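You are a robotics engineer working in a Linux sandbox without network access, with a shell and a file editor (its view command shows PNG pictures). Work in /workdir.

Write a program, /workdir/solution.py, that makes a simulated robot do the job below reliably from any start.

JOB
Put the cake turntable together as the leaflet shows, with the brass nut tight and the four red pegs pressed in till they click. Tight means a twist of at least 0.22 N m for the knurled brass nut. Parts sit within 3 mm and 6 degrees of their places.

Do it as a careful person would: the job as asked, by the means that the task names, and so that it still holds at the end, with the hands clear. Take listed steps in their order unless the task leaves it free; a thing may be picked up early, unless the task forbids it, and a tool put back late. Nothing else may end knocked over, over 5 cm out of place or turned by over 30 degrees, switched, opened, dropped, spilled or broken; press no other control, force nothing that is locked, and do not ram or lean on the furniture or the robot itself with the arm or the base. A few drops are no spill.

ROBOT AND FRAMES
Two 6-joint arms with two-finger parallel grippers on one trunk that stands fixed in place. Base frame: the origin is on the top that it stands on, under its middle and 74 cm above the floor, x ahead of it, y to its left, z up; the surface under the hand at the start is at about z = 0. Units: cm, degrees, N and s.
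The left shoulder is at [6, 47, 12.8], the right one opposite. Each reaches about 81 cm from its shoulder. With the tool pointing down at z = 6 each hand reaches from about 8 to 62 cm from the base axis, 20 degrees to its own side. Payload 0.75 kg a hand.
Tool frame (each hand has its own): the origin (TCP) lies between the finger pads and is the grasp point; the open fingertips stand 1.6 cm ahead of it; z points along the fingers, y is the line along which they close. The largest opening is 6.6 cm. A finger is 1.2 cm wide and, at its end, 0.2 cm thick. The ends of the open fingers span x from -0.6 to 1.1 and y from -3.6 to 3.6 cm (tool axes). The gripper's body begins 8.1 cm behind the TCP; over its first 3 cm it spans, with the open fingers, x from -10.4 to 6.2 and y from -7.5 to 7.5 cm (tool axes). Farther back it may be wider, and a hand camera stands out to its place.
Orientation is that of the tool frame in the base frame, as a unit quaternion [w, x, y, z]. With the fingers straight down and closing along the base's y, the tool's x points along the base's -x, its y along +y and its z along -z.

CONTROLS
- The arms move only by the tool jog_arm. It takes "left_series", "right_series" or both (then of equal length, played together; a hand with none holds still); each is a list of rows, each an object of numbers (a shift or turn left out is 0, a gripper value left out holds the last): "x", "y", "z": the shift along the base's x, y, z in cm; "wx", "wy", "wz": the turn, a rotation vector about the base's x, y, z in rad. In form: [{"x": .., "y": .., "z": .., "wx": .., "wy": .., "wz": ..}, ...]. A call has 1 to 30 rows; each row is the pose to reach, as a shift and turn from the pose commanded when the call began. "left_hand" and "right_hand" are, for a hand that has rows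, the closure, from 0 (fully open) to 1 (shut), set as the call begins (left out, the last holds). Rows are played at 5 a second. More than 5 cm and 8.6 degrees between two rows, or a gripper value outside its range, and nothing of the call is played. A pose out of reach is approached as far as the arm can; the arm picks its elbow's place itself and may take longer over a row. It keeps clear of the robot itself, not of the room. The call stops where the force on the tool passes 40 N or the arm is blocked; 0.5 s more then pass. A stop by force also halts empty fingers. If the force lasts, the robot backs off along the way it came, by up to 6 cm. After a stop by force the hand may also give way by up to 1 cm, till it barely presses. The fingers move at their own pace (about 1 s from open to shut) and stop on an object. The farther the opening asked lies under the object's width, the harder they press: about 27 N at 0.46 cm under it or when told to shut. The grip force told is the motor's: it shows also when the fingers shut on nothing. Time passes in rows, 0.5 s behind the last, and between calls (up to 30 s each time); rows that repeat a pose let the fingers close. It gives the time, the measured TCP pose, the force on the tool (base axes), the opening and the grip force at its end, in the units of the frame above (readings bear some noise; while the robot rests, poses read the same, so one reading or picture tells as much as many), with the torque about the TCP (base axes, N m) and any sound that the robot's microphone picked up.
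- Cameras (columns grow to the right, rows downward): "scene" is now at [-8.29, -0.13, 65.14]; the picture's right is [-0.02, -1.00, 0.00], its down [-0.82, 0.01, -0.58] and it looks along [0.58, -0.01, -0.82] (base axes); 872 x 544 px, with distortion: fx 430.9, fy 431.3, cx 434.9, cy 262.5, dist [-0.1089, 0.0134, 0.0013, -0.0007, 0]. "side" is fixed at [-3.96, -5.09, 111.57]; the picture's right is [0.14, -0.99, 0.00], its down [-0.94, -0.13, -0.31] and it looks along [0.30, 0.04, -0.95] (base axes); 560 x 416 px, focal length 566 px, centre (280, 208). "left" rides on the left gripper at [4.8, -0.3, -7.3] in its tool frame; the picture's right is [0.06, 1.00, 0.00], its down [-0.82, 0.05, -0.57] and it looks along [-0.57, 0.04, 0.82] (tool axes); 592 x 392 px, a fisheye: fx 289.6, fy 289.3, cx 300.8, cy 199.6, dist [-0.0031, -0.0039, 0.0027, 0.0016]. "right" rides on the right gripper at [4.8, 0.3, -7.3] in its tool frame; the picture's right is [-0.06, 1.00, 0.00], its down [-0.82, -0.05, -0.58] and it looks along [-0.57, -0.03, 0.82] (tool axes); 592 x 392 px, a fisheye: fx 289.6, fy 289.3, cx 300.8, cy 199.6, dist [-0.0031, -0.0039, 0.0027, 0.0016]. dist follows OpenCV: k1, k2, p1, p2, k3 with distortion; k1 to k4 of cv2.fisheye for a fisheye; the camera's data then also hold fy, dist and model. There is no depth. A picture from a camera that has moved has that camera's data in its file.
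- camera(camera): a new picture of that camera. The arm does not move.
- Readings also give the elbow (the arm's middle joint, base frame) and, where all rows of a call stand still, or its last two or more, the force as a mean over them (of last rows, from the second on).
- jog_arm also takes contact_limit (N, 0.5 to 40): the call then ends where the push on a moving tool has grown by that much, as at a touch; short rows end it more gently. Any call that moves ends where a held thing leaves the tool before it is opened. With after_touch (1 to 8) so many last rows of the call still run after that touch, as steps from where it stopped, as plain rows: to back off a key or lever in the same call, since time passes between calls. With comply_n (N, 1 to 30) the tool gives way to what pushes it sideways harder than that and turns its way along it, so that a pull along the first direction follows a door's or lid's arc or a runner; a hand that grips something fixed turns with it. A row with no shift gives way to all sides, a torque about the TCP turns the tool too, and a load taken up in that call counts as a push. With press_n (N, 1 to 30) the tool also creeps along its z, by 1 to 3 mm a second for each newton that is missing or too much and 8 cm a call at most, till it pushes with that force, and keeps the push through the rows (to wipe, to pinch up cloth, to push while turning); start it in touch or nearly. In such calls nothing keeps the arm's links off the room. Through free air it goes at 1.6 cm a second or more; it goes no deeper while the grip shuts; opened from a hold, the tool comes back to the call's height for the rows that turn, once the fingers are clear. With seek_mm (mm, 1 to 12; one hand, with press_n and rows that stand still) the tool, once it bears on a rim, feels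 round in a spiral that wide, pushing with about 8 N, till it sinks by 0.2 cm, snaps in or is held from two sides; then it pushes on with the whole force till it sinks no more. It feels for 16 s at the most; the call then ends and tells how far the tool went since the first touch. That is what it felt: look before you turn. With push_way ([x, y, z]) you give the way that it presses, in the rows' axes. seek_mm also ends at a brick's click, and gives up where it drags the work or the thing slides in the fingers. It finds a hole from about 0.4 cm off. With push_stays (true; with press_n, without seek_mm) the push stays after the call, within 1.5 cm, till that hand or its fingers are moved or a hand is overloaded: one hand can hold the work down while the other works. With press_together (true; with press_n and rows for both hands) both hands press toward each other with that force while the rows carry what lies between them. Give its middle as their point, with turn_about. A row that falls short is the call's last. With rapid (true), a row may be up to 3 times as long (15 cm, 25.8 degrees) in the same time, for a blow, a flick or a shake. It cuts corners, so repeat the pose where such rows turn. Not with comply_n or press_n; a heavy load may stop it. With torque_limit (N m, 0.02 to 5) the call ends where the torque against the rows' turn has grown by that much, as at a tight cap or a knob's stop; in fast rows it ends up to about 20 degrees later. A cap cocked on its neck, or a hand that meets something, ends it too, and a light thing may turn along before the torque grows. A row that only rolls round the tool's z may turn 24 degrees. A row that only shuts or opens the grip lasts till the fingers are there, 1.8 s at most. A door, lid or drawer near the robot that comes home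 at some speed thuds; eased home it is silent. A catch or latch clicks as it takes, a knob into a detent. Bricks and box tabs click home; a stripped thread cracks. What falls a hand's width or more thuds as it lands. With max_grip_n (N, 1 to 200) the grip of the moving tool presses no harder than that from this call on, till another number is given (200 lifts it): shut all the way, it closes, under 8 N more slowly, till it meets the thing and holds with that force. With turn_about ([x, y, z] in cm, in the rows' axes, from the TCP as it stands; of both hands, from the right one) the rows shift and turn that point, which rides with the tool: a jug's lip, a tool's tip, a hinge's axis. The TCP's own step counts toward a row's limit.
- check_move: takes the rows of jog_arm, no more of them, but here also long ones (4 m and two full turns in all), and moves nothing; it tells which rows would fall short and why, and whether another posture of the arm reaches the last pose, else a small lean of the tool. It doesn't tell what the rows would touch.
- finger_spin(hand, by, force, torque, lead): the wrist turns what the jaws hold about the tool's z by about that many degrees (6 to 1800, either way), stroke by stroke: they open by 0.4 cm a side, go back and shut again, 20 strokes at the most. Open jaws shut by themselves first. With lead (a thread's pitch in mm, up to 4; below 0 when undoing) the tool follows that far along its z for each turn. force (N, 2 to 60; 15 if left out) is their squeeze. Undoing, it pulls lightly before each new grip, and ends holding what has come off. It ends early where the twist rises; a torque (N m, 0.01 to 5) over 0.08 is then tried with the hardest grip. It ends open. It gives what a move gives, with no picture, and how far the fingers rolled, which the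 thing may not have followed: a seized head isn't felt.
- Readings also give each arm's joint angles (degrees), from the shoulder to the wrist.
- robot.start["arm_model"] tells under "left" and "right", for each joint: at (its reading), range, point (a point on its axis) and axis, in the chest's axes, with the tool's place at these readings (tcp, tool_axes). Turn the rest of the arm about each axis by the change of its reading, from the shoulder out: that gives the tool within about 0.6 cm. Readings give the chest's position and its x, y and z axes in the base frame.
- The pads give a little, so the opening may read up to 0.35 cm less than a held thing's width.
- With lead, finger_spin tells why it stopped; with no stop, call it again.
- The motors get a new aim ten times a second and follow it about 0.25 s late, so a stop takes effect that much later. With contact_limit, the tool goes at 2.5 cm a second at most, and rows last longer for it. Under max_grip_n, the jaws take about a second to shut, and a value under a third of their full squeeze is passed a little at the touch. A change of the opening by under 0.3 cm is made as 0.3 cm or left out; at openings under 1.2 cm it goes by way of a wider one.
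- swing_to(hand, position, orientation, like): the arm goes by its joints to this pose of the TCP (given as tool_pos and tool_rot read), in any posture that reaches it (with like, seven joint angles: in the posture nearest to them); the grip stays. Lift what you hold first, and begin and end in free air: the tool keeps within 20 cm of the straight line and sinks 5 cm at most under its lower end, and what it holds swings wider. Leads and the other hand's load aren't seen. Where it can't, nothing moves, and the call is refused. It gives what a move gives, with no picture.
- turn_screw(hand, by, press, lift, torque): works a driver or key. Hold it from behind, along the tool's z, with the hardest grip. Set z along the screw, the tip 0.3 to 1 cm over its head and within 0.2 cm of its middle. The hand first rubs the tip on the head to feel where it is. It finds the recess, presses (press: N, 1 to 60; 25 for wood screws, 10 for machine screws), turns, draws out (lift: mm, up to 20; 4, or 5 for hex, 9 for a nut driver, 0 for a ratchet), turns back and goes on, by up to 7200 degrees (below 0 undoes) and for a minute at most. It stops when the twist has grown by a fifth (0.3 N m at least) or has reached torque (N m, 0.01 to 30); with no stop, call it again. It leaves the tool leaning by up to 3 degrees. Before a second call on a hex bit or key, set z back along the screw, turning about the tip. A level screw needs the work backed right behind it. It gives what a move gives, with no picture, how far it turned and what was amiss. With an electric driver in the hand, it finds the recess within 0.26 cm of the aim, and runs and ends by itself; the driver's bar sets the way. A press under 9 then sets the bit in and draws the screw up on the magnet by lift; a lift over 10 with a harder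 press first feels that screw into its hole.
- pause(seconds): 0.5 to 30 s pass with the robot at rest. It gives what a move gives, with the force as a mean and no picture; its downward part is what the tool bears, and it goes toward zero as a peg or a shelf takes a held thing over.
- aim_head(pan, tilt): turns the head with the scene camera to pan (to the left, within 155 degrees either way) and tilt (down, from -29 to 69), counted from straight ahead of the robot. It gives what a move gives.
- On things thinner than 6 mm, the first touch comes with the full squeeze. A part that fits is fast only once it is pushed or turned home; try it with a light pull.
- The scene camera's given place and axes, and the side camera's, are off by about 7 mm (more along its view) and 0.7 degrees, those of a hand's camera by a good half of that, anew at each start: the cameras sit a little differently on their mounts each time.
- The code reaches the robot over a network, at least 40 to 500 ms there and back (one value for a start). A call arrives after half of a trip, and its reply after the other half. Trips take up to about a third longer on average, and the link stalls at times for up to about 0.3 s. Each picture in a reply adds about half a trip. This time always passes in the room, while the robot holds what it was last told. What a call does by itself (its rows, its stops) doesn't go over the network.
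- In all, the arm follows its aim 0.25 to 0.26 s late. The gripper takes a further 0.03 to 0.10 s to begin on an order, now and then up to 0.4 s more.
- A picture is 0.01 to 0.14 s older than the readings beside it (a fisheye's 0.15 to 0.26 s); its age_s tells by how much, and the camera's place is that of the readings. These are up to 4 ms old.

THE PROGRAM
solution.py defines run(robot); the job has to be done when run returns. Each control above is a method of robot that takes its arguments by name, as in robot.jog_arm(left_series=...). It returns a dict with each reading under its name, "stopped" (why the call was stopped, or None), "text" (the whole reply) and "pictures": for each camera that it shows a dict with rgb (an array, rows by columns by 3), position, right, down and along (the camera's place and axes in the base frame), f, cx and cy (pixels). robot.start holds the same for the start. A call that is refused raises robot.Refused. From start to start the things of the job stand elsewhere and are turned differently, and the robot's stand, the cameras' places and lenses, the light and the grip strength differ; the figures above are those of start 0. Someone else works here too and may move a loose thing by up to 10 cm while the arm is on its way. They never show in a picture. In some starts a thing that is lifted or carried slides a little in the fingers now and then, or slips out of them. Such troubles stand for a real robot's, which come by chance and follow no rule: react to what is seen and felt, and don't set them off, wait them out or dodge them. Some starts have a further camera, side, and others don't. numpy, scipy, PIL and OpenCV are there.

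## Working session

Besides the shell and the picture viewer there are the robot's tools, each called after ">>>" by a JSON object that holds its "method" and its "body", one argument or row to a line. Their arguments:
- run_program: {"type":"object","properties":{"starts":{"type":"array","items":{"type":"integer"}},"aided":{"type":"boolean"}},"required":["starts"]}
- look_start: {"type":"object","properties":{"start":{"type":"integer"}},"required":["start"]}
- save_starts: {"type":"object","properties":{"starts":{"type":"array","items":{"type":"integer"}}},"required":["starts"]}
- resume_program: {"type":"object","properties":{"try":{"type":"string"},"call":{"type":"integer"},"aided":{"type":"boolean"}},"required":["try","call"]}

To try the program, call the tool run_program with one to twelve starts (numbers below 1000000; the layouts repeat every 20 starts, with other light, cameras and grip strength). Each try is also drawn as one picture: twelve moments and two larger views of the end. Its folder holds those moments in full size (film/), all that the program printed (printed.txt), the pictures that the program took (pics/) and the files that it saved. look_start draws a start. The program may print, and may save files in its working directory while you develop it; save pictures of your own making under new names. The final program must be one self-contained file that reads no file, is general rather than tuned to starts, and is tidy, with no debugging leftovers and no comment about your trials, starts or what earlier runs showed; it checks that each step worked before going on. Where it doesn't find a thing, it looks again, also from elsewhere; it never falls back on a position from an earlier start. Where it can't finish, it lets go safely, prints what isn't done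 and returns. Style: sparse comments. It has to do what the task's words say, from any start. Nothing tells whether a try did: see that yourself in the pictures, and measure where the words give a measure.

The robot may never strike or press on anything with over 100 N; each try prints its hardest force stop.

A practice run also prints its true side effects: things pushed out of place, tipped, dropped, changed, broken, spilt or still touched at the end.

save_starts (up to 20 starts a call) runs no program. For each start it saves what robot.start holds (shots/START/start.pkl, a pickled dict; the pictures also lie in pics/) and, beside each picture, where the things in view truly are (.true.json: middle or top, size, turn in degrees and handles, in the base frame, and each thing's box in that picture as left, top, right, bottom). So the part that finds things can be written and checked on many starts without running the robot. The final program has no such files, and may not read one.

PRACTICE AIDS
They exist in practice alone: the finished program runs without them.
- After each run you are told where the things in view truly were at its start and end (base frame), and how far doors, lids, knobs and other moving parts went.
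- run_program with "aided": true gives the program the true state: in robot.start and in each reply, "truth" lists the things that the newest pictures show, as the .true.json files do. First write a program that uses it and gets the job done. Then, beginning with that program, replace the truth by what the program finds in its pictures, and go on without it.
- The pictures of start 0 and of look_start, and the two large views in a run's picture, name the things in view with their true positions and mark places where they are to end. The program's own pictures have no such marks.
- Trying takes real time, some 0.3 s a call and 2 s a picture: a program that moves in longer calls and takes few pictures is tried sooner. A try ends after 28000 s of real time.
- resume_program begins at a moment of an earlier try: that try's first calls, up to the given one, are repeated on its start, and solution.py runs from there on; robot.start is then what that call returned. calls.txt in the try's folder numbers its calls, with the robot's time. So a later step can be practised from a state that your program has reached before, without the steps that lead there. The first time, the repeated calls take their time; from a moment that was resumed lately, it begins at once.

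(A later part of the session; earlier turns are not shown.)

```bash
cd /workdir && cat src/a_geometry.py src/b_vision.py
```

```text
"""Assembles the cake turntable: base, eight rollers, cover, nut, spindle, platter, four pegs."""
import itertools

import cv2
import numpy as np
from scipy.spatial.transform import Rotation

X, Y, Z = np.eye(3)
DOWN = np.diag([-1.0, 1.0, -1.0])


class Failed(Exception):
    """A step could not be finished."""


def turn(axis, degrees):
    return spin(np.radians(degrees) * np.asarray(axis, float))


def spin(vector):
    return cv2.Rodrigues(np.asarray(vector, float))[0]


def rotvec(matrix):
    return Rotation.from_matrix(matrix).as_rotvec()


def frame(position=(0, 0, 0), rotation=np.eye(3)):
    pose = np.eye(4)
    pose[:3, :3], pose[:3, 3] = rotation, position
    return pose


def inverse(pose):
    return frame(-pose[:3, :3].T @ pose[:3, 3], pose[:3, :3].T)


def carry(pose, points):
    return np.asarray(points, float) @ pose[:3, :3].T + pose[:3, 3]


def shifted(pose, by):
    return frame(pose[:3, 3] + by, pose[:3, :3])


def nudged(pose, change):
    return frame(pose[:3, 3] + change[:3], spin(change[3:]) @ pose[:3, :3])


def difference(pose, origin):
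    return np.r_[pose[:3, 3] - origin[:3, 3], rotvec(pose[:3, :3] @ origin[:3, :3].T)]


def upright(position, yaw=0.0):
    return frame(position, turn(Z, yaw))


def yaw_of(pose):
    return float(np.degrees(np.arctan2(pose[1, 0], pose[0, 0])))


def tilt_of(pose):
    return float(np.degrees(np.arccos(np.clip(pose[2, 2], -1, 1))))


def wrap(angle, period=360.0):
    return (angle + period / 2) % period - period / 2


def length(vectors):
    return np.linalg.norm(vectors, axis=-1)


def unit(vectors):
    return vectors / (length(vectors)[..., None] + 1e-12)


def gap(a, b):
    return float(length(a[:2, 3] - b[:2, 3]))


# An outline is an array of edge points: place, tangent, inward direction, colour cue.
ANY, BRIGHT, DARK, GREEN, TEAL, WOOD, RED, BRASS, PALE, GREY = range(10)
CUES = np.array([[.33, .33, .33], [.33, .33, .33], [-.33, -.33, -.33], [0, 1, 0], [-1, .6, .4],
                 [1, 0, -1], [1, -1, 0], [.5, .5, -1], [.1, .3, .6], [-.8, 0, .8]], np.float32)


def edge_points(places, tangents, inward, cue):
    places = np.atleast_2d(places)
    return np.hstack([places, np.broadcast_to(tangents, places.shape),
                      np.broadcast_to(inward, places.shape), np.full((len(places), 1), cue)])


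def line(a, b, count, inward, cue):
    a, b = np.asarray(a, float), np.asarray(b, float)
    steps = (np.arange(count)[:, None] + .5) / count
    return edge_points(a + steps * (b - a), unit(b - a), inward, cue)


def radials(count):
    angles = (np.arange(count) + .5) * 2 * np.pi / count
    return np.c_[np.cos(angles), np.sin(angles), np.zeros(count)]


def ring(radius, centre, count, cue):
    out = radials(count)
    return edge_points(centre + radius * out, np.cross(Z, out), -out, cue)


def moved(edges, pose):
    rotation = pose[:3, :3].T
    return np.hstack([carry(pose, edges[:, :3]), edges[:, 3:6] @ rotation, edges[:, 6:9] @ rotation, edges[:, 9:]])


def around(edges, count):
    return np.vstack([moved(edges, upright((0, 0, 0), 360 * k / count)) for k in range(count)])


def silhouette(profile, eye, cue, count, per_cm=5):
    """Outline of a convex turned body; its profile runs (radius, z) from the top down."""
    profile = np.asarray(profile, float)
    slopes = np.diff(profile, axis=0)
    normals = np.vstack([[0, 1], unit(np.c_[-slopes[:, 1], slopes[:, 0]]), [0, -1]])
    out, parts = radials(count), []
    for (radius, z), above, below in zip(profile, normals, normals[1:]):
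        places = radius * out + z * Z
        faces = [n[0] * out + n[1] * Z for n in (above, below)]
        front = [((eye - places) * face).sum(1) > 0 for face in faces]
        parts.append(edge_points(places, np.cross(Z, out), -faces[0] - faces[1], cue)[front[0] != front[1]])
    for a, b, normal in zip(profile, profile[1:], normals[1:]):
        cosine = (normal[0] * a[0] - normal[1] * (eye[2] - a[1])) / (normal[0] * length(eye[:2]) + 1e-9)
        if abs(cosine) < 1:
            for angle in np.arctan2(eye[1], eye[0]) + np.array([1, -1]) * np.arccos(cosine):
                way = np.array([np.cos(angle), np.sin(angle), 0])
                parts.append(line(a[0] * way + a[1] * Z, b[0] * way + b[1] * Z, int(length(b - a) * per_cm),
                                  -normal[0] * way - normal[1] * Z, cue))
    return np.vstack(parts)


def unhidden(edges, eye, radius, low, high, pose=np.eye(4)):
    """The edge points whose line of sight misses a cylinder."""
    back = inverse(pose)
    start = carry(back, edges[:, :3])
    way = carry(back, eye) - start
    ends = (np.array([[low], [high]]) - start[:, 2]) / np.where(abs(way[:, 2]) < 1e-9, 1e-9, way[:, 2])
    first, last = np.maximum(ends.min(0), 0), np.minimum(ends.max(0), 1)
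    nearest = np.clip(-(start * way)[:, :2].sum(1) / ((way[:, :2] ** 2).sum(1) + 1e-9), first, last)
    return edges[(first >= last) | (length(start[:, :2] + nearest[:, None] * way[:, :2]) > radius)]


def sample(image, pixels):
    flat = np.asarray(pixels, np.float32).reshape(pixels.shape[0], -1, 2)
    values = cv2.remap(image, flat, None, cv2.INTER_LINEAR, borderMode=cv2.BORDER_REPLICATE)
    return values.reshape(pixels.shape[:-1] + image.shape[2:])


class Fit:
    """A pose found in a picture, with how many edge points were in view and what share agreed."""

    def __init__(self, pose, seen=0, share=0.0):
        self.pose, self.seen, self.share = pose, seen, share

    def good(self, share=.55, seen=30):
        return self.share >= share and self.seen >= seen


class View:
    def __init__(self, picture):
        axes = np.array([picture[k] for k in ('right', 'down', 'along')], float).T
        self.pose = frame(picture['position'], spin(rotvec(axes)))
        self.focal = np.array([picture['f'], picture.get('fy', picture['f'])])
        self.centre = np.array([picture['cx'], picture['cy']])
        self.fisheye = picture.get('model') == 'fisheye'
        self.dist = np.r_[picture.get('dist', ()), np.zeros(5)]
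        self.rgb = cv2.GaussianBlur(np.asarray(picture['rgb'], np.float32), (0, 0), .6)
        self.log = np.log(self.rgb + 14)
        self.blind = np.ones(self.rgb.shape[:2], np.float32)
        self.blind[3:-3, 3:-3] = 0

    def lens(self, points):
        x, y, z = points[..., 0], points[..., 1], points[..., 2]
        k = self.dist
        if self.fisheye:
            radius = np.hypot(x, y) + 1e-9
            angle = np.arctan2(radius, z)
            a2 = angle * angle
            gain = angle * (1 + a2 * (k[0] + a2 * (k[1] + a2 * (k[2] + a2 * k[3])))) / radius
            return np.stack([x * gain, y * gain], -1) * self.focal + self.centre
        x, y = np.clip(x / np.maximum(z, 1e-3), -1.6, 1.6), np.clip(y / np.maximum(z, 1e-3), -1.6, 1.6)
        r2 = x * x + y * y
        gain = 1 + r2 * (k[0] + r2 * (k[1] + r2 * k[4]))
        return np.stack([x * gain + 2 * k[2] * x * y + k[3] * (r2 + 2 * x * x),
                         y * gain + 2 * k[3] * x * y + k[2] * (r2 + 2 * y * y)], -1) * self.focal + self.centre

    def project(self, points):
        return self.lens((np.asarray(points, float) - self.pose[:3, 3]) @ self.pose[:3, :3])

    def rays(self):
        """Each pixel's direction in a fisheye's own axes."""
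        rows, columns = np.indices(self.blind.shape)
        offset = (np.stack([columns, rows], -1) - self.centre) / self.focal
        angle = length(offset)
        return np.dstack([unit(offset) * np.sin(angle)[..., None], np.cos(angle)]).astype(np.float32)

    def visible(self, points):
        return sample(self.blind, self.project(points)[:, None])[:, 0] < .1

    def colours(self, points):
        """Log colours at those of the points that are in view."""
        return sample(self.log, self.project(points)[:, None])[:, 0][self.visible(points)]

    def edges(self, shape, pose):
        """A shape's edge points in the world, with their pixels and inward normals."""
        edges = moved(shape(carry(inverse(pose), self.pose[:3, 3])), pose)
        pixels = self.project(edges[:, :3])
        normals = unit(self.project(edges[:, :3] + .01 * edges[:, 3:6]) - pixels)[:, ::-1] * [1, -1]
        inward = self.project(edges[:, :3] + .01 * edges[:, 6:9]) - pixels
        normals *= np.where((normals * inward).sum(1) < 0, -1, 1)[:, None]
        return edges[:, :3], pixels, normals, edges[:, 9].astype(int)

    def matches(self, shape, pose, reach):
        """For each visible edge point, the nearest fitting step in colour along its normal."""
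        points, pixels, normals, cues = self.edges(shape, pose)
        keep = sample(self.blind, pixels[:, None])[:, 0] < .1
        points, pixels, normals, cues = points[keep], pixels[keep], normals[keep], cues[keep]
        if not len(points):
            return points, pixels, normals, np.zeros(0, bool)
        steps = np.arange(-reach - 1.5, reach + 1.6, .5)
        grid = pixels[:, None] + steps[:, None] * normals[:, None]
        along = normals[:, None, ::-1] * [1, -1]
        colours = sum(sample(self.rgb, grid + k * along) for k in (-1, 0, 1)) / 3
        change = np.log((colours[:, 5:-1] + 14) / (colours[:, 1:-5] + 14))
        strength = np.where(cues[:, None] == ANY, .6 * length(change), np.einsum('nkc,nc->nk', change, CUES[cues]))
        strength *= sample(self.blind, grid[:, 3:-3]) < .5
        steps, rows = steps[3:-3], np.arange(len(points))
        padded = np.pad(strength, ((0, 0), (1, 1)), constant_values=9)
        peaks = (strength >= padded[:, :-2]) & (strength >= padded[:, 2:])
        best = np.argmax(peaks * np.sqrt(np.clip(strength, 0, .6)) * (1 - .5 * (steps / reach) ** 2), 1)
        slope = np.einsum('nkc,nc->nk', colours[:, 4:-2] - colours[:, 2:-4],
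                          colours[rows, best + 5] - colours[rows, best + 1])
        weight = np.maximum(slope, 0) ** 3 * (abs(steps - steps[best, None]) < 1.3) + 1e-9
        offsets = (weight * steps).sum(1) / weight.sum(1)
        return points, pixels + offsets[:, None] * normals, normals, peaks[rows, best] & (strength[rows, best] > .05)

    def refine(self, shape, pose, spread, prior=None, reaches=(6, 4, 3, 2.5)):
        """Robust fit of a shape's pose; spread is the prior's width in cm (3) and degrees (3)."""
        prior = pose if prior is None else prior
        stiffness = 1 / (np.asarray(spread, float) * np.r_[1, 1, 1, np.radians([1, 1, 1])]) ** 2
        for reach in reaches:
            points, targets, normals, found = self.matches(shape, pose, reach)
            if found.sum() < 6:
                return Fit(pose, len(points))
            own = carry(inverse(pose), points)
            for _ in range(3):
                points = carry(pose, own)
                misses = ((self.project(points) - targets) * normals).sum(1)
                pull = np.stack([((self.project(points + 1e-3 * axis) - targets) * normals).sum(1) - misses
                                 for axis in (X, Y, Z)], 1) / 1e-3
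                jacobian = np.hstack([pull, np.cross(points - pose[:3, 3], pull)])
                weights = found / (1 + (misses / (.35 * reach)) ** 2) ** 2
                weighted = jacobian.T * weights
                pose = nudged(pose, -np.linalg.solve(weighted @ jacobian + np.diag(stiffness),
                                                     weighted @ misses + stiffness * difference(pose, prior)))
        return Fit(pose, len(points), float(np.mean(found & (abs(misses) < 1.0))))

    def search(self, shape, pose, span, spread, yaws=(0,), tries=4):
        """Best fit within span (cm along x, y, z) of a pose."""
        distance = length(pose[:3, 3] - self.pose[:3, 3])
        step = max(2.5 * distance / self.focal[0], np.sqrt(span[0] * span[1]) / 14)
        blur = step * self.focal[0] / distance
        axes = [np.arange(-(s // d), s // d + 1) * d for s, d in zip(span, (step, step, 2.5 * step))]
        shifts = np.stack(np.meshgrid(*axes), -1).reshape(-1, 3)
        soft = cv2.GaussianBlur(self.log, (0, 0), .4 * blur)
        options = []
        for yaw in yaws:
            start = frame(pose[:3, 3], turn(Z, yaw) @ pose[:3, :3])
            points, _, normals, cues = self.edges(shape, start)
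            chosen = np.random.default_rng(0).permutation(len(points))[:140]
            pixels = self.project(points[chosen] + shifts[:, None])
            across = .7 * blur * normals[chosen]
            change = sample(soft, pixels + across) - sample(soft, pixels - across)
            strength = np.einsum('gnc,nc->gn', change, CUES[cues[chosen]])
            strength = np.where(cues[chosen] == ANY, .6 * abs(strength), strength)
            seen = sample(self.blind, pixels) < .1
            scores = (np.clip(strength, -.1, .25) * seen).sum(1) / (seen.sum(1) + 12)
            options += [(scores[k], shifted(start, shifts[k])) for k in np.argsort(-scores)[:40]]
        starts = []
        for _, start in sorted(options, key=lambda option: -option[0]):
            if len(starts) < tries and all(length(difference(start, s) * [1, 1, .4, 0, 0, 6]) > 2.2 * step for s in starts):
                starts.append(start)
        reaches = (max(6, 1.8 * blur), max(5, blur), 4, 3, 2.5)
        fits = [self.refine(shape, start, spread, pose, reaches) for start in starts]
        return max(fits, key=lambda fit: fit.share * fit.seen / (fit.seen + 12))

    def peaks(self, cue, z, kernel, count=3, scale=3):
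        """Places at a height where a colour cue best matches a kernel, a function of x and y."""
        xs, ys = np.arange(2, 66, 1 / scale), np.arange(-58, 62, 1 / scale)
        pixels = self.project(np.stack(np.broadcast_arrays(xs[:, None], ys, z), -1))
        near = np.arange(-24 * scale, 24 * scale + 1) / scale
        weights = kernel(near[:, None], near[None]).astype(np.float32)
        for sign in (1, -1):
            weights[weights * sign > 0] /= abs(weights[weights * sign > 0].sum())
        response = cv2.filter2D(sample(cue, pixels), -1, weights, borderType=cv2.BORDER_REPLICATE)
        response[sample(self.blind, pixels) > .1] = -9
        places = []
        for _ in range(count):
            i, j = np.unravel_index(response.argmax(), response.shape)
            places.append(np.array([xs[i], ys[j], z]))
            cv2.circle(response, (int(j), int(i)), 3 * scale, -9, -1)
        return places
```

```bash
cd /workdir && cat src/c_shapes.py src/d_survey.py src/e_arm.py x1.py
```

```text
# Sizes in cm. A part's frame lies in its top face; a roller's in its middle, x along the axle.
MAT = 1.4
BASE_TOP, BASE_RADIUS, POCKET_RING, POST = 7.4, 9.7, 7.37, 2.52
RACK_TOP, RACK_PITCH, AXLE_DEPTH = 3.8, 4.7, .3
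STAND_TOP, STAND_PITCH = 3.05, 4.6
COVER_PLATE, HUB_RADIUS, HUB = .2, 2.53, 1.22
NUT_RADIUS, NUT_BORE, NUT = 2.22, 1.48, 1.2
PLATTER_RADIUS, PLATTER, PEG_RING = 11.0, 2.6, 6.66
PEG_RADIUS, PEG_HEAD, PEG = .9, 1.45, 2.2
SPINDLE_RADIUS, SPINDLE = .6, 3.8
AXLE_ALONG_X = frame(rotation=turn(Y, 90))
SIDES = (1, -1)


def pocket_edges(cue):
    parts = [line((-.75, t * 1.806, 0), (.75, t * 1.806, 0), 4, t * Y, cue) for t in SIDES]
    parts += [line((s * 1.604, -.28, 0), (s * 1.604, .28, 0), 2, s * X, cue) for s in SIDES]
    for s, t in itertools.product(SIDES, SIDES):
        parts.append(line((s * .827, t * .45, 0), (s * .827, t * 1.75, 0), 3, s * X, cue))
        parts.append(line((s * .92, t * .333, 0), (s * 1.55, t * .333, 0), 2, t * Y, cue))
    return np.vstack(parts)


def pocket(k):
    return upright((0, 0, 0), 45 * k) @ frame((POCKET_RING, 0, -AXLE_DEPTH))


def rack_slot(k):
    return frame((0, (3.5 - k) * RACK_PITCH, -AXLE_DEPTH))


def stand_slot(k):
    """Slot 0 holds the spindle, slots 1 to 4 the pegs."""
    return frame((0, (k - 2) * STAND_PITCH, PEG_HEAD if k else 2.55))


def peg_hole(k):
    return upright((0, 0, 0), 45 + 90 * k) @ frame((PEG_RING, 0, 0))


BASE_POCKETS = around(moved(pocket_edges(GREEN), frame((POCKET_RING, 0, 0))), 8)
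RACK_POCKETS = np.vstack([moved(pocket_edges(WOOD), frame(rack_slot(k)[:3, 3] * Y)) for k in range(8)])
WINDOWS = around(np.vstack([line((POCKET_RING + s * .9, -1.7, 0), (POCKET_RING + s * .9, 1.7, 0), 5, s * X, DARK) for s in SIDES]
                           + [line((POCKET_RING - .8, t * 1.8, 0), (POCKET_RING + .8, t * 1.8, 0), 3, t * Y, DARK) for t in SIDES]), 8)


def clear_of_rollers(edges, eye, seats):
    for seat in seats:
        edges = unhidden(edges, eye, 1.66, -.76, .76, seat @ AXLE_ALONG_X)
    return edges


def facing(edges, eye):
    """Which of a top face's edges show the wall below them."""
    return ((eye - edges[:, :3]) * edges[:, 6:9]).sum(1) < 0


def base_shape(eye, filled=()):
    rim = ring(BASE_RADIUS, 0, 110, TEAL)
    rim[facing(rim, eye), 9] = GREEN
    edges = clear_of_rollers(np.vstack([rim, BASE_POCKETS]), eye, [pocket(k) for k in filled])
    return np.vstack([unhidden(edges, eye, 1.55, 0, POST), ring(.69, POST * Z, 14, DARK)])


def board(half_x, half_y, height, eye):
    parts = []
    for s in SIDES:
        parts.append(line((s * half_x, -half_y, 0), (s * half_x, half_y, 0), int(3 * half_y), -s * X, WOOD))
        parts.append(line((-half_x, s * half_y, 0), (half_x, s * half_y, 0), 8, -s * Y, WOOD))
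    edges = np.vstack(parts)
    edges[facing(edges, eye), 2] = -height
    return edges


def rack_shape(eye, filled=range(8)):
    pockets = RACK_POCKETS.copy()
    pockets[:, 9] = BRIGHT
    edges = np.vstack([board(2.31, 18.75, RACK_TOP - MAT, eye), pockets])
    return clear_of_rollers(edges, eye, [rack_slot(k) for k in filled])


def roller_shape(eye, sunk=False):
    own = carry(inverse(AXLE_ALONG_X), eye)
    wheel = silhouette([(1.45, .7), (1.6, .55), (1.6, -.55), (1.45, -.7)], own, ANY, 56, 8)
    axle = unhidden(silhouette([(.25, 1.5), (.25, -1.5)], own, ANY, 12, 6), own, 1.62, -.78, .78)
    edges = moved(np.vstack([unhidden(wheel, own, .3, -1.5, 1.5), axle]), AXLE_ALONG_X)
    return edges[edges[:, 2] > AXLE_DEPTH + .05] if sunk else edges


def peg_shape(eye):
    return silhouette([(PEG_RADIUS - .08, 0), (PEG_RADIUS, -.08), (PEG_RADIUS, -PEG_HEAD)], eye, RED, 36, 7)


def spindle_shape(eye, showing=SPINDLE):
    edges = silhouette([(.45, 0), (SPINDLE_RADIUS, -.15), (SPINDLE_RADIUS, .15 - SPINDLE), (.45, -SPINDLE)], eye, ANY, 28, 7)
    return edges[edges[:, 2] > -showing - .01]


def stand_shape(eye, filled=range(5)):
    edges = board(1.6, 11.2, STAND_TOP - MAT, eye)
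    parts = []
    for k in filled:
        seat = stand_slot(k)
        own = carry(inverse(seat), eye)
        edges = unhidden(edges, eye, PEG_RADIUS + .1 if k else SPINDLE_RADIUS + .1, -3, 0, seat)
        parts.append(moved(peg_shape(own) if k else spindle_shape(own, 1.2), seat))
    return np.vstack([edges] + parts)


def cover_shape(eye):
    edges = np.vstack([ring(BASE_RADIUS, 0, 110, DARK), WINDOWS])
    edges[facing(edges, eye), 2] = -COVER_PLATE
    return np.vstack([unhidden(edges, eye, HUB_RADIUS + .1, 0, HUB), ring(1.48, HUB * Z, 16, ANY),
                      ring(HUB_RADIUS, HUB * Z, 16, ANY)])


def nut_shape(eye):
    upper, lower = ring(NUT_BORE, 0, 36, BRASS), ring(NUT_BORE, -NUT * Z, 36, BRASS)
    inner = np.vstack([upper, lower]) * np.r_[np.ones(6), -np.ones(3), 1]
    other = np.where(inner[:, 2] < 0, 0, -NUT)
    through = inner[:, :3] + (eye - inner[:, :3]) * ((other - inner[:, 2]) / (eye[2] - inner[:, 2]))[:, None]
    return np.vstack([silhouette([(NUT_RADIUS, 0), (NUT_RADIUS, -NUT)], eye, BRASS, 56),
                      inner[length(through[:, :2]) < NUT_BORE]])


def platter_shape(eye, pegs=()):
    edges = np.vstack([ring(PLATTER_RADIUS, 0, 110, BRIGHT), ring(.664, 0, 20, DARK)]
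                      + [ring(.4, peg_hole(k)[:3, 3], 14, DARK) for k in range(4)])
    for k in pegs:
        edges = unhidden(edges, eye, PEG_RADIUS + .1, -.1, PEG_HEAD + .3, peg_hole(k))
    return edges


def finger_shape(opening):
    """Silhouette of both fingers, in a frame between their tips."""
    parts = []
    for s in SIDES:
        near, far = np.array([.5, s * (opening / 2 - .03), 0]), np.array([-.49, s * (opening / 2 - .03), 0])
        back, out = np.array([-.367, s * .104, -1]), np.array([.194, s * .457, -1])
        parts += [line(near - .08 * X, far + .08 * X, 14, s * Y, ANY),
                  line(far + .1 * back, far + 3 * back, 16, s * Y, ANY),
                  line(near + s * .17 * Y + .2 * out, near + s * .17 * Y + 2.5 * out, 16, -X, ANY)]
    edges = np.vstack(parts)
    edges[:, 9] = DARK
    return edges


def disc_kernel(inner, outer, rim):
    def kernel(x, y):
        radius = np.hypot(x, y)
        return 1.0 * ((radius >= inner) & (radius < outer)) - ((radius > outer + .3 * rim) & (radius < outer + 1.3 * rim))
    return kernel


def board_kernel(half_x, half_y, yaw):
    def kernel(x, y):
        c, s = np.cos(np.radians(yaw)), np.sin(np.radians(yaw))
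        beyond = np.maximum(abs(c * x + s * y) - half_x, abs(c * y - s * x) - half_y)
        return 1.0 * (beyond < 0) - ((beyond > .4) & (beyond < 1.8))
    return kernel


def peg_row_kernel(yaw):
    def kernel(x, y):
        spots = [carry(upright((0, 0, 0), yaw) @ stand_slot(k), (0, 0, 0)) for k in range(1, 5)]
        radius = np.min([np.hypot(x - spot[0], y - spot[1]) for spot in spots], 0)
        return 1.0 * (radius < .9) - ((radius > 1.3) & (radius < 2.1))
    return kernel


def best_of(fits):
    return max(fits, key=lambda fit: fit.share * fit.seen / (fit.seen + 12))


def find_in_scene(view, name, shape, z):
    """Searches the whole table for a part or rack that stands level at a known height."""
    cue, kernels, yaws, span = {
        'base': (TEAL, [(0, disc_kernel(0, 9.5, 2))], np.arange(-20, 25, 5), (1.2, 1.2, 0)),
        'cover': (DARK, [(0, disc_kernel(0, 9.5, 1.5))], np.arange(-20, 25, 5), (1.2, 1.2, 0)),
        'platter': (BRIGHT, [(0, disc_kernel(0, 10.8, 1.5))], np.arange(-45, 45, 6), (1.2, 1.2, 0)),
        'nut': (BRASS, [(0, disc_kernel(1.4, 2.3, 1))], (0,), (.8, .8, 0)),
        'rack': (WOOD, [(a, board_kernel(2.4, 18.8, a)) for a in range(-12, 13, 4)], (-1.5, 0, 1.5), (1.2, 7, 0)),
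        'stand': (RED, [(a, peg_row_kernel(a)) for a in range(-12, 13, 6)], (-2, 0, 2), (1.2, 5.5, 0))}[name]
    image = view.log @ CUES[cue]
    spread = (5, 5, .3, .5, .5, .1 if name == 'nut' else 40)
    fits = []
    for yaw, kernel in sorted(kernels, key=lambda option: abs(option[0])):
        for place in view.peaks(image, z, kernel, 5):
            fits.append(view.search(shape, upright(place, yaw), span, spread, yaws, tries=3))
            if fits[-1].good(.9):
                return fits[-1]
    return best_of(fits)


# The fingertips' middle in the tool frame.
TIP = frame((.42, 0, 1.6))
# A joint that moves rests this far (degrees) behind its aim, and sags by SAG.
PLAY = np.radians([.17, .85, .55, .15, .3, .3])
SAG = np.radians([0, 0, .6, 0, -.1, 0])
FULL_OPENING = 6.6


class Chain:
    """Kinematics of one arm, from its shoulder to the fingertips' middle."""

    def __init__(self, start, side):
        model = start['arm_model'][side]
        points = np.array(model['point']) + start['chest position']
        self.shoulder, elbow, wrist = points[1], points[3], points[5]
        self.upper, self.fore = length(elbow - self.shoulder), length(wrist - elbow)
        self.hand = length(np.array(model['tcp']) + start['chest position'] - wrist)
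        self.to_wrist = inverse(TIP)[:3, 3] - self.hand * Z

    def wrist(self, pose):
        return carry(pose, self.to_wrist)

    def slack(self, pose):
        return self.upper + self.fore - length(self.wrist(pose) - self.shoulder)

    def forward(self, q):
        waist = spin(q[0] * Z)
        fore = waist @ spin((q[1] + q[2]) * Y)
        wrist = self.shoulder + self.upper * (waist @ spin(q[1] * Y))[:, 2] + self.fore * fore[:, 2]
        rotation = fore @ spin(q[3] * Z) @ spin(q[4] * Y) @ spin(q[5] * Z)
        return frame(wrist - rotation @ self.to_wrist, rotation)

    def solve(self, pose, near):
        way = self.wrist(pose) - self.shoulder
        cosine = (way @ way - self.upper ** 2 - self.fore ** 2) / (2 * self.upper * self.fore)
        elbow = np.arccos(np.clip(cosine, -1, 1))
        waist = np.arctan2(way[1], way[0])
        lift = (np.arctan2(length(way[:2]), way[2])
                - np.arctan2(self.fore * np.sin(elbow), self.upper + self.fore * np.cos(elbow)))
        rest = (spin(waist * Z) @ spin((lift + elbow) * Y)).T @ pose[:3, :3]
        options = [np.array([waist, lift, elbow, np.arctan2(s * rest[1, 2], s * rest[0, 2]),
                             s * np.arccos(np.clip(rest[2, 2], -1, 1)), np.arctan2(s * rest[2, 1], -s * rest[2, 0])])
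                   for s in SIDES]
        return min(options, key=lambda q: abs(q[3] - near[3]) + abs(q[4] - near[4]))

    def jacobian(self, q):
        pose = self.forward(q)
        return np.stack([difference(self.forward(q + 1e-5 * e), pose) / 1e-5 for e in np.eye(6)], 1)


class Arm:
    """One arm with its camera. Poses are those of the fingertips' middle, corrected by what it has seen."""

    def __init__(self, robot, side):
        self.robot, self.side = robot, side
        self.chain = Chain(robot.start, side)
        self.joints = np.radians([0, 0, 0, 0, 90, 0])
        self.take(robot.start)
        self.lag = -SAG
        self.offsets, self.doubt = np.zeros(6), np.eye(6) * np.radians(1.5) ** 2
        view = View(robot.start['pictures'][side])
        self.rays = view.rays()
        self.told_mount = inverse(self.chain.forward(self.joints)) @ view.pose
        self.mount = self.told_mount
        self.scene_shift = np.zeros(3)
        self.trained = False

    def take(self, reply):
        w, x, y, z = reply[self.side + '_tool_rot']
        tool = frame(reply[self.side + '_tool_pos'], Rotation.from_quat([x, y, z, w]).as_matrix())
        self.joints = self.chain.solve(tool @ TIP, self.joints)
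        self.opening = reply[self.side + '_opening']
        self.force = np.array(reply[self.side + '_contact_force'])
        self.reply = reply
        return reply

    @property
    def pose(self):
        return self.chain.forward(self.joints + self.offsets)

    def solve(self, pose, near=None):
        return self.chain.solve(pose, self.joints if near is None else near) - self.offsets

    def reaches(self, pose, slack=.8):
        q = self.chain.solve(pose, np.radians([0, 0, 0, 0, 90, 0])) - self.offsets
        return (self.chain.slack(pose) > slack and -100 < np.degrees(q[4]) < 121 and abs(np.degrees(q[5])) < 166)

    def play(self, aims, opening=None, free=True, **options):
        """Plays rows of joint aims and keeps track of how far the joints lag behind them."""
        origin = self.chain.forward(self.joints + self.lag) @ inverse(TIP)
        changes = [difference(self.chain.forward(aim) @ inverse(TIP), origin) for aim in aims]
        options[self.side + '_series'] = [dict(zip(('x', 'y', 'z', 'wx', 'wy', 'wz'), map(float, c))) for c in changes]
        if opening is not None:
            options[self.side + '_hand'] = float(np.clip(1 - opening / FULL_OPENING, 0, 1))
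        before = self.joints
        reply = self.take(self.robot.jog_arm(**options))
        self.lag = aims[-1] - self.joints
        if free or reply['stopped'] or 'press_n' in options:
            heading = np.sign(aims[-1] - before + SAG) * (abs(self.joints - before) > np.radians(.25))
            fresh = (heading != 0) & (heading * (self.lag + SAG) > 0)
            self.lag = np.where(fresh, heading * PLAY, np.clip(self.lag + SAG, -PLAY, PLAY)) - SAG
        return reply

    def route(self, start, goal, near, step):
        """Joint rows along which the wrist runs straight and the hand rolls the way its joint allows."""
        roll = self.solve(goal, near)[5] - near[5]
        swing = rotvec(goal[:3, :3] @ spin(-roll * Z) @ start[:3, :3].T)
        wrists = self.chain.wrist(start), self.chain.wrist(goal)
        total = length(swing + roll * start[:3, 2])
        count = int(np.ceil(max(length(goal[:3, 3] - start[:3, 3]) / step, np.degrees(total) / 6.5, 1)))
        shares = np.arange(1, count + 1) / count
        if count > 2:
            shares = np.r_[.35 / count, shares[:-1], 1 - .3 / count, 1]
        rows = []
        for share in shares:
            rotation = spin(share * swing) @ start[:3, :3] @ spin(share * roll * Z)
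            wrist = wrists[0] + share * (wrists[1] - wrists[0])
            near = self.solve(frame(wrist - rotation @ self.chain.to_wrist, rotation), near)
            rows.append(near)
        return rows

    def move(self, *goals, step=3.2, opening=None, free=True, **options):
        rows, start = [self.joints], self.pose
        for goal in goals:
            rows += self.route(start, goal, rows[-1], step)
            start = goal
        while len(rows) > 1:
            batch, rows = rows[:21], rows[20:]
            aims, lag, anchor = [], self.lag, batch[0]
            for row in batch[1:]:
                going = abs(row - anchor) > np.radians(.08)
                lag = np.where(going, np.sign(row - anchor) * PLAY - SAG, lag)
                anchor = np.where(going, row, anchor)
                aims.append(anchor + lag)
            if self.play(self.spaced(aims), opening, free, **options)['stopped']:
                break
        return self.reply

    def spaced(self, aims):
        """The aims with rows put in wherever a step would be too long for the robot."""
        rows = [self.joints + self.lag]
        for aim in aims:
            change = difference(self.chain.forward(aim), self.chain.forward(rows[-1]))
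            count = int(np.ceil(max(length(change[:3]) / 4.5, np.degrees(length(change[3:])) / 8.2, 1)))
            rows += list(np.linspace(rows[-1], aim, count + 1)[1:])
        return rows[1:]

    def settle(self, goal, across=.05, up=.15, degrees=1.0, point=(0, 0, 0), tries=6):
        """Small corrections till a point that rides with the hand is there; joints that stick are spared."""
        scale = 1 / np.r_[across, across, up, np.radians([degrees] * 3)]
        for attempt in range(tries + 1):
            miss = difference(goal @ frame(point), self.pose @ frame(point)) * scale
            if max(length(miss[:2]), abs(miss[2]), length(miss[3:])) < 1:
                return True
            if attempt == tries:
                return False
            jacobian = self.chain.jacobian(self.joints + self.offsets)
            jacobian[:3] += np.cross(jacobian[3:].T, self.pose[:3, :3] @ point).T
            jacobian *= scale[:, None]
            options = []
            for used in itertools.product((False, True), repeat=6):
                used = np.array(used)
                columns = jacobian * used
                change = np.linalg.solve(columns.T @ columns + np.eye(6) / np.radians(4) ** 2, columns.T @ miss)
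                lag = np.where(used, np.sign(change) * PLAY - SAG, self.lag)
                risk = (np.radians(.03) * used + .15 * abs(lag - self.lag)) * length(jacobian.T)
                options.append((np.sum((miss - jacobian @ change) ** 2) + np.sum(risk ** 2), change + lag))
            aim = self.joints + min(options[1:], key=lambda option: option[0])[1]
            self.play(self.spaced([aim, aim]))

    def grip(self, opening, rows=2, **options):
        self.play([self.joints + self.lag] * rows, opening, free=False, **options)
        return self.opening

    def look(self):
        view = View(self.robot.camera(camera=self.side)['pictures'][self.side])
        joints = self.chain.solve(view.pose @ inverse(self.told_mount), self.joints)
        view.joints = joints + self.offsets
        view.hand = self.chain.forward(view.joints)
        view.pose = view.hand @ self.mount
        view.blind[(self.rays[..., 2] < np.cos(np.radians(60))) | self.finger_mask()] = 1
        return view

    def finger_mask(self):
        eye, mask = self.mount[:3, 3], False
        for s in SIDES:
            near, far = (np.array([x, s * (self.opening / 2 - .1), .04]) for x in (.57, -.5))
            inside = np.array([-.3, s * (self.opening / 2 + .6), -2.5]) - eye

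            def within(point, way):
                normal = np.cross(point - eye, way)
                return self.rays @ (np.sign(normal @ inside) * normal @ self.mount[:3, :3]).astype(np.float32) > 0

            mask |= (within(near, far - near) & within(far, (-.367, s * .104, -1))
                     & (within(near, (.22, s * .457, -1)) | within(np.array([1.6, 0, -4]), Y)))
        return mask

    def calibrate(self):
        """Finds where the camera truly sits, from the open fingers' outline."""
        view = View(self.robot.camera(camera=self.side)['pictures'][self.side])
        view.pose = self.told_mount
        fingers = finger_shape(self.opening)
        fit = view.search(lambda eye: fingers, frame(), (1.3, 1.0, 1.6), (1, 1, 1, .3, .3, .5), tries=6)
        if fit.good(.7):
            self.mount = inverse(fit.pose) @ self.told_mount
        return fit.good(.7)

    def learn(self, view, pose, z, degrees=.4):
        """Corrects the joints' offsets by a part known to lie level at a height; gives its corrected pose."""
        jacobian = self.chain.jacobian(view.joints)
        lever = pose[:3, 3] - view.hand[:3, 3]
        rows = np.vstack([jacobian[3:5], jacobian[2] + np.cross(jacobian[3:].T, lever)[:, 2]])
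        miss = np.r_[np.cross(pose[:3, 2], Z)[:2], z - pose[2, 3]]
        self.doubt += np.eye(6) * np.radians(.15) ** 2
        noise = np.diag([np.radians(degrees) ** 2] * 2 + [.15 ** 2])
        gain = self.doubt @ rows.T @ np.linalg.inv(rows @ self.doubt @ rows.T + noise)
        self.doubt -= gain @ rows @ self.doubt
        self.offsets = self.offsets + gain @ miss
        view.joints = view.joints + gain @ miss
        correction = self.chain.forward(view.joints) @ inverse(view.hand)
        view.hand, view.pose = correction @ view.hand, correction @ view.pose
        self.trained = True
        return correction @ pose
def leaning(arm,place,yaw,lean): return frame(place,turn(Z,yaw)@turn(Y,-lean)@DOWN)
def experiment(robot):
    L,R=Arm(robot,'left'),Arm(robot,'right')
    robot.aim_head(pan=0,tilt=55)
    for a,s in((L,1),(R,-1)):
        a.move(frame((27,s*45,22),DOWN));say(a.calibrate(),show(inverse(a.mount)@a.told_mount),show(a.told_mount@inverse(a.mount)))
    v=View(robot.camera(camera='scene')['pictures']['scene'])
    B=find_in_scene(v,'base',base_shape,BASE_TOP).pose;say(show(B))
    yaw=np.degrees(np.arctan2(*(B[:3,3]-L.chain.shoulder)[1::-1]))
    way=turn(Z,yaw)@X
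    for k,(d,lean) in enumerate([(-4,20),(-1,25)]):
        g=leaning(L,B[:3,3]+way*d+Z*6,yaw,lean);say('slack',L.chain.slack(g));L.move(g);say('miss',difference(g,L.pose)*[1,1,1,57,57,57])
        v=L.look();f=v.search(base_shape,B,(3,3,1.5),(3,3,2,4,4,6));say(show(f.pose),f.seen,f.share);snap(v,base_shape,f.pose,'base')
        B=L.learn(v,f.pose,BASE_TOP);say(show(B),np.degrees(L.offsets))
    g=leaning(L,B[:3,3]+Z*1.2,yaw,25)
    L.move(shifted(g,2.5*Z),step=2);say('miss',difference(shifted(g,2.5*Z),L.pose)*[1,1,1,57,57,57])
    L.move(g,step=1.5,opening=5);say('miss',difference(g,L.pose)*[1,1,1,57,57,57])
    say(L.settle(g),'miss',difference(g,L.pose)*[1,1,1,57,57,57])
    v=L.look();f=v.refine(base_shape,B,(1,1,1,2,2,2));say(show(f.pose),f.seen,f.share);snap(v,base_shape,f.pose,'base')
    say(L.grip(0),L.reply['left_grasp_force'],L.force)
    g2=leaning(L,[38.5,5,g[2,3]],yaw,25)
    L.move(g2,step=.8,free=False);say('miss',difference(g2,L.pose)*[1,1,1,57,57,57],L.force,L.opening)
    L.move(shifted(L.pose,Z*1.5),step=.5,free=False);say('lift',L.pose[:3,3]-g2[:3,3],L.force,L.opening)
    v=L.look();robot.camera(camera='scene')
    L.move(g2,step=.5,free=False);say(L.force)
    L.grip(5);L.move(shifted(g2,5*Z),opening=6.6)
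    B=upright([38.5,5,BASE_TOP],yaw_of(B))
    rng=np.random.default_rng(0)
    for k in range(10):
        g=leaning(L,B[:3,3]+[rng.uniform(-7,0),rng.uniform(0,7),4.5],rng.uniform(-150,60),rng.uniform(-5,15))
        if not L.reaches(g): continue
        L.move(shifted(g,1.5*Z),g);m=difference(g,L.pose);n=robot.n;ok=L.settle(g)
        v=L.look();f=v.search(base_shape,B,(1.5,1.5,.5),(3,3,2,4,4,6))
        say('miss',m*[1,1,1,57,57,57],ok,robot.n-n-1,difference(g,v.hand)[:3],show(f.pose),f.seen,round(f.share,2));B=f.pose
    L.move(frame((27,45,22),DOWN))
```

View /workdir/start0/pics/000_scene.png

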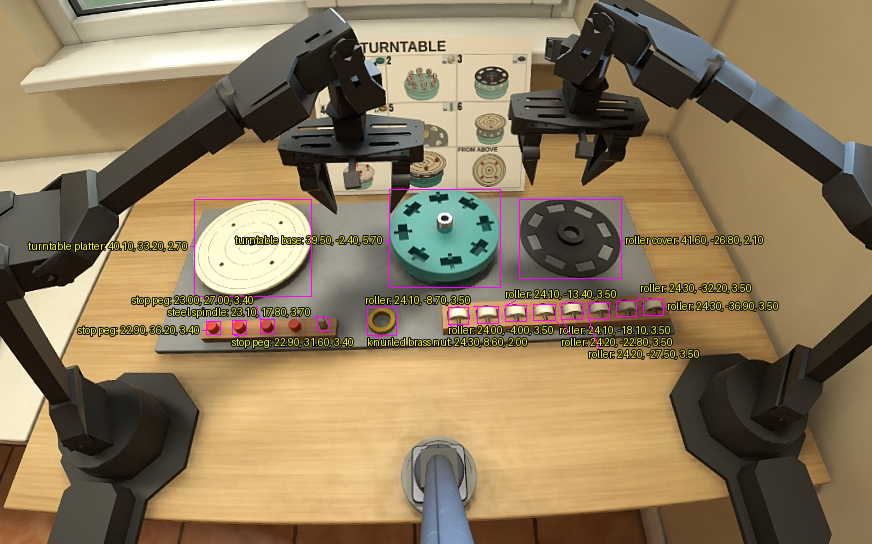

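```bash
cd /workdir && ls runs runs/004_start9 runs/004_start9/pics pics | head -120; cat mont.py; python3 -c "
import json;print(json.dumps(json.load(open('shots/5/pics/000_scene.true.json')))[:3500])" || ls shots/5 shots/5/pics
```

```text
pics:

runs:
002_start5
003_start3
004_start9

runs/004_start9:
calls.txt
film
film.png
log.pkl
pics
printed.txt
solution.py
v008_base.jpg
v010_base.jpg
v016_base.jpg

runs/004_start9/pics:
000_left.json
000_left.png
000_right.json
000_right.png
000_scene.json
000_scene.png
000_side.json
000_side.png
003_left.json
003_left.png
006_right.json
006_right.png
007_scene.json
007_scene.png
009_left.json
009_left.png
012_left.json
012_left.png
019_left.json
019_left.png
024_left.json
024_left.png
025_scene.json
025_scene.png
033_left.json
033_left.png
044_left.json
044_left.png
047_left.json
047_left.png
056_left.json
056_left.png
063_left.json
063_left.png
069_left.json
069_left.png
079_left.json
079_left.png
085_left.json
085_left.png
092_left.json
092_left.png
097_left.json
097_left.png
import sys,numpy as np,cv2
def mont(files,cols,scale=1.0,out='m.png',crop=None):
    ims=[]
    for f in files:
        im=cv2.imread(f) if isinstance(f,str) else f
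        if im is None: continue
        if crop: im=im[crop[1]:crop[3],crop[0]:crop[2]]
        im=cv2.resize(im,None,fx=scale,fy=scale,interpolation=cv2.INTER_AREA if scale<1 else cv2.INTER_CUBIC)
        if isinstance(f,str): cv2.putText(im,f[-28:],(3,14),0,0.45,(0,255,0),1)
        ims.append(im)
    h=max(i.shape[0] for i in ims);w=max(i.shape[1] for i in ims)
    rows=(len(ims)+cols-1)//cols
    M=np.zeros((rows*h,cols*w,3),np.uint8)
    for k,i in enumerate(ims): M[k//cols*h:k//cols*h+i.shape[0],k%cols*w:k%cols*w+i.shape[1]]=i
    cv2.imwrite(out,M)
if __name__=='__main__':
    mont(sys.argv[4:],int(sys.argv[2]),float(sys.argv[3]),sys.argv[1])
{"time_s": 0.0, "things": [{"name": "turntable base", "centre": [42.2, 3.0, 5.7], "size": [19.4, 19.4, 8.5], "yaw": -90.0, "tilt": 0, "foot_top_z": [1.4, 9.9], "box": [341, 161, 454, 262]}, {"name": "roller", "centre": [25.0, -4.0, 3.5], "size": [3.0, 3.2, 3.2], "yaw": 0.0, "tilt": 0, "foot_top_z": [1.9, 5.1], "box": [434, 290, 454, 307]}, {"name": "roller", "centre": [25.0, -8.7, 3.5], "size": [3.0, 3.2, 3.2], "yaw": 0.0, "tilt": 0, "foot_top_z": [1.9, 5.1], "box": [463, 289, 484, 306]}, {"name": "roller", "centre": [25.0, -13.4, 3.5], "size": [3.0, 3.2, 3.2], "yaw": 0.0, "tilt": 0, "foot_top_z": [1.9, 5.1], "box": [493, 288, 514, 305]}, {"name": "roller", "centre": [25.0, -18.1, 3.5], "size": [3.0, 3.2, 3.2], "yaw": 0.0, "tilt": 0, "foot_top_z": [1.9, 5.1], "box": [522, 286, 543, 304]}, {"name": "roller", "centre": [25.0, -22.8, 3.5], "size": [3.0, 3.2, 3.2], "yaw": 0.0, "tilt": 0, "foot_top_z": [1.9, 5.1], "box": [550, 285, 571, 302]}, {"name": "roller", "centre": [25.0, -27.5, 3.5], "size": [3.0, 3.2, 3.2], "yaw": 0.0, "tilt": 0, "foot_top_z": [1.9, 5.1], "box": [578, 284, 600, 300]}, {"name": "roller", "centre": [25.0, -32.2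, 3.5], "size": [3.0, 3.2, 3.2], "yaw": 0.0, "tilt": 0, "foot_top_z": [1.9, 5.1], "box": [606, 283, 628, 299]}, {"name": "roller", "centre": [25.0, -36.9, 3.5], "size": [3.0, 3.2, 3.2], "yaw": 0.0, "tilt": 0, "foot_top_z": [1.9, 5.1], "box": [634, 282, 655, 298]}, {"name": "roller cover", "centre": [42.4, -27.0, 2.1], "size": [19.4, 19.4, 1.4], "yaw": -80.0, "tilt": 0, "foot_top_z": [1.4, 2.8], "box": [510, 178, 614, 261]}, {"name": "steel spindle", "centre": [24.2, 17.8, 3.7], "size": [1.2, 1.2, 3.8], "yaw": -90.0, "tilt": 0, "foot_top_z": [1.8, 5.6], "box": [298, 298, 310, 313]}, {"name": "turntable platter", "centre": [41.4, 33.0, 2.7], "size": [22.0, 22.0, 2.6], "yaw": -90.0, "tilt": 0, "foot_top_z": [1.4, 4.0], "box": [170, 179, 294, 278]}, {"name": "knurled brass nut", "centre": [25.4, 8.5, 2.0], "size": [4.6, 4.4, 1.2], "yaw": -90.0, "tilt": 0, "foot_top_z": [1.4, 2.6], "box": [351, 290, 380, 318]}, {"name": "stop peg", "centre": [24.2, 36.2, 3.4], "size": [1.8, 1.8, 2.2], "yaw": -90.0, "tilt": 0, "foot_top_z": [2.3, 4.5], "box": [183, 303, 199, 318]}, {"name": "stop peg", "centre": [24.2, 31.6, 3.4], "size": [1.8, 1.8, 2.2], "yaw": -90.0, "tilt": 0, "foot_top_z": [2.3, 4.5], "box": [211, 303, 226, 317]}, {"name": "stop peg", "centre": [24.2, 27.0, 3.4], "size": [1.8, 1.8, 2.2], "yaw": -90.0, "tilt": 0, "foot_top_z": [2.3, 4.5], "box": [240, 302, 254, 316]}]}
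```

```bash
cd /workdir && ls runs/003_start3/pics runs/002_start5/pics | tr '\n' ' '; cat runs/004_start9/printed.txt | head -50; head -20 runs/004_start9/calls.txt
```

```text
runs/002_start5/pics: 000_left.json 000_left.png 000_right.json 000_right.png 000_scene.json 000_scene.png 000_side.json 000_side.png 003_right.json 003_right.png 006_right.json 006_right.png 008_right.json 008_right.png 010_right.json 010_right.png 013_right.json 013_right.png 015_right.json 015_right.png 019_right.json 019_right.png 021_right.json 021_right.png 024_left.json 024_left.png 026_left.json 026_left.png 028_left.json 028_left.png 030_scene.json 030_scene.png  runs/003_start3/pics: 000_left.json 000_left.png 000_right.json 000_right.png 000_scene.json 000_scene.png 000_side.json 000_side.png 207_left.json 207_left.png 210_left.json 210_left.png 212_left.json 212_left.png 214_left.json 214_left.png 216_left.json 216_left.png 218_left.json 218_left.png 221_left.json 221_left.png 223_left.json 223_left.png 225_left.json 225_left.png 227_left.json 227_left.png 229_left.json 229_left.png 231_left.json 231_left.png 235_left.json 235_left.png 237_left.json 237_left.png 239_left.json 239_left.png 241_left.json 241_left.png 244_left.json 244_left.png 247_left.json 247_left.png 250_right.json 250_right.png 252_right.json 252_right.png 254_right.json 254_right.png 256_right.json 256_right.png 259_right.json 259_right.png 261_right.json 261_right.png 263_right.json 263_right.png 265_right.json 265_right.png 267_right.json 267_right.png 270_right.json 270_right.png [3 3s] True [ 0.02 -0.34  0.24] rv[-0.03 -0.17  0.17] [ 0.13 -0.02  0.38] rv[ 0.04 -0.04  0.24]
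[5 6s] True [-0.12 -0.17  0.01] rv[ 0.07  0.21 -0.24] [ 0.15 -0.08  0.11] rv[-0.04  0.07 -0.32]
[6 6s] [43.61 -2.25  7.32] rv[ 0.35 -0.56 -0.42]
[6 6s] slack 5.464895531169027
[7 11s] miss [ 0.24  0.08  1.32 -1.76 -1.14  0.22]
[8 11s] [41.79 -3.14  7.17] rv[-0.51  0.11 -1.18] 287 0.9372822299651568
[8 11s] [41.75 -2.86  7.39] rv[-0.06 -0.01 -1.3 ] [-0.   -0.34  0.05  0.34  0.58  0.11]
[8 11s] slack 5.103978228852284
[9 12s] miss [ 0.11  0.48  1.12 -0.9  -0.9   0.42]
[10 12s] [41.87 -2.81  7.33] rv[ 0.01 -0.12 -1.23] 243 0.9629629629629629
[10 12s] [41.85 -2.8   7.38] rv[-0.01 -0.07 -1.16] [ 0.   -0.4   0.06  0.32  0.65  0.04]
[11 13s] miss [-0.14  0.13  1.1  -0.5  -0.15 -0.14]
[12 15s] miss [-0.19  0.21  0.25  0.26  0.12 -0.01]
[15 18s] True miss [ 0.04 -0.02 -0.04 -0.15  0.23  0.28]
[16 18s] [41.85 -2.69  7.41] rv[ 0.03 -0.1  -1.06] 198 0.9747474747474747
[17 20s] 2.77 31.3 [ 0.8 -0.7 -1.5]
[18 23s] miss [ 0.48  1.33 -0.12  1.06  0.97  2.  ] [ 17.3 -26.7  -0.4] 2.74
[19 25s] lift [-0.6  -0.75  0.29] [ -3.9   1.9 -15.8] 2.72
[22 27s] [  8.6 -14.8  -1.6]
[28 36s] miss [ 0.07  0.06  0.27 -0.33 -1.38 -0.1 ] True 2 [-0.17  0.11 -0.03] [37.96  3.95  7.37] rv[-0.12  0.38  3.29] 256 0.96
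[37 48s] miss [ 0.14  0.02 -0.01  0.1  -0.15 -0.41] False 6 [ 0.01 -0.09  0.04] [37.83  4.05  7.36] rv[-0.09  0.21  3.36] 269 0.96
[39 51s] miss [-0.03  0.01  0.13 -0.47  0.31  0.01] True 0 [-0.03  0.05  0.17] [37.75  3.91  7.38] rv[-0.34  0.36  3.37] 219 0.92
[47 60s] miss [ 0.13  0.08 -0.32  0.23 -0.14  0.29] False 6 [ 0.05 -0.01 -0.21] [37.84  4.08  7.4 ] rv[-0.31  0.41  3.19] 266 0.94
[53 69s] miss [-0.03 -0.11  0.25 -0.44 -1.49  0.25] True 4 [-0.09  0.03 -0.07] [37.91  4.01  7.44] rv[-0.23  0.27  3.25] 276 0.94
[58 76s] miss [ 0.03  0.04 -0.06 -1.25  0.55  0.09] True 3 [-0.01 -0.06 -0.01] [37.88  4.05  7.29] rv[0.02 0.51 3.33] 286 0.86
[66 87s] miss [-0.1   0.03  0.49 -1.29  0.76 -0.12] False 6 [ 0.01  0.04 -0.03] [37.74  4.    7.28] rv[-0.03  0.83  3.37] 222 0.96
[71 94s] miss [ 0.04 -0.   -0.14  0.3  -1.48 -0.64] True 3 [ 0.01 -0.04  0.06] [37.79  4.02  7.38] rv[-0.2   0.35  3.28] 263 0.94
[77 101s] miss [-0.12  0.2  -0.27  0.84 -0.24  0.42] True 4 [-0.04  0.02  0.02] [37.86  3.98  7.38] rv[-0.19  0.43  3.35] 284 0.85
[81 107s] miss [-0.03 -0.16  0.21 -1.45 -0.03  0.04] True 2 [0.04 0.09 0.  ] [37.72  3.89  7.39] rv[-0.12  0.54  3.44] 187 0.89
1 1.2 s aim_head
2 3.1 s jog_arm
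3 3.3 s camera
4 5.7 s jog_arm
5 5.8 s camera
6 6.3 s camera
7 10.6 s jog_arm
8 10.8 s camera
9 12.1 s jog_arm
10 12.2 s camera
11 13.3 s jog_arm
12 14.7 s jog_arm
13 15.8 s jog_arm
14 16.9 s jog_arm
15 18.0 s jog_arm
16 18.1 s camera
17 19.7 s jog_arm
18 23.0 s jog_arm
19 24.7 s jog_arm
20 24.8 s camera
```

```bash
cd /workdir && python3 mont.py m1.png 4 0.6 runs/002_start5/pics/0{03,06,08,10,13,15,19,21}_right.png runs/002_start5/pics/0{24,26,28}_left.png runs/002_start5/pics/030_scene.png
```

```text
(no output)
```

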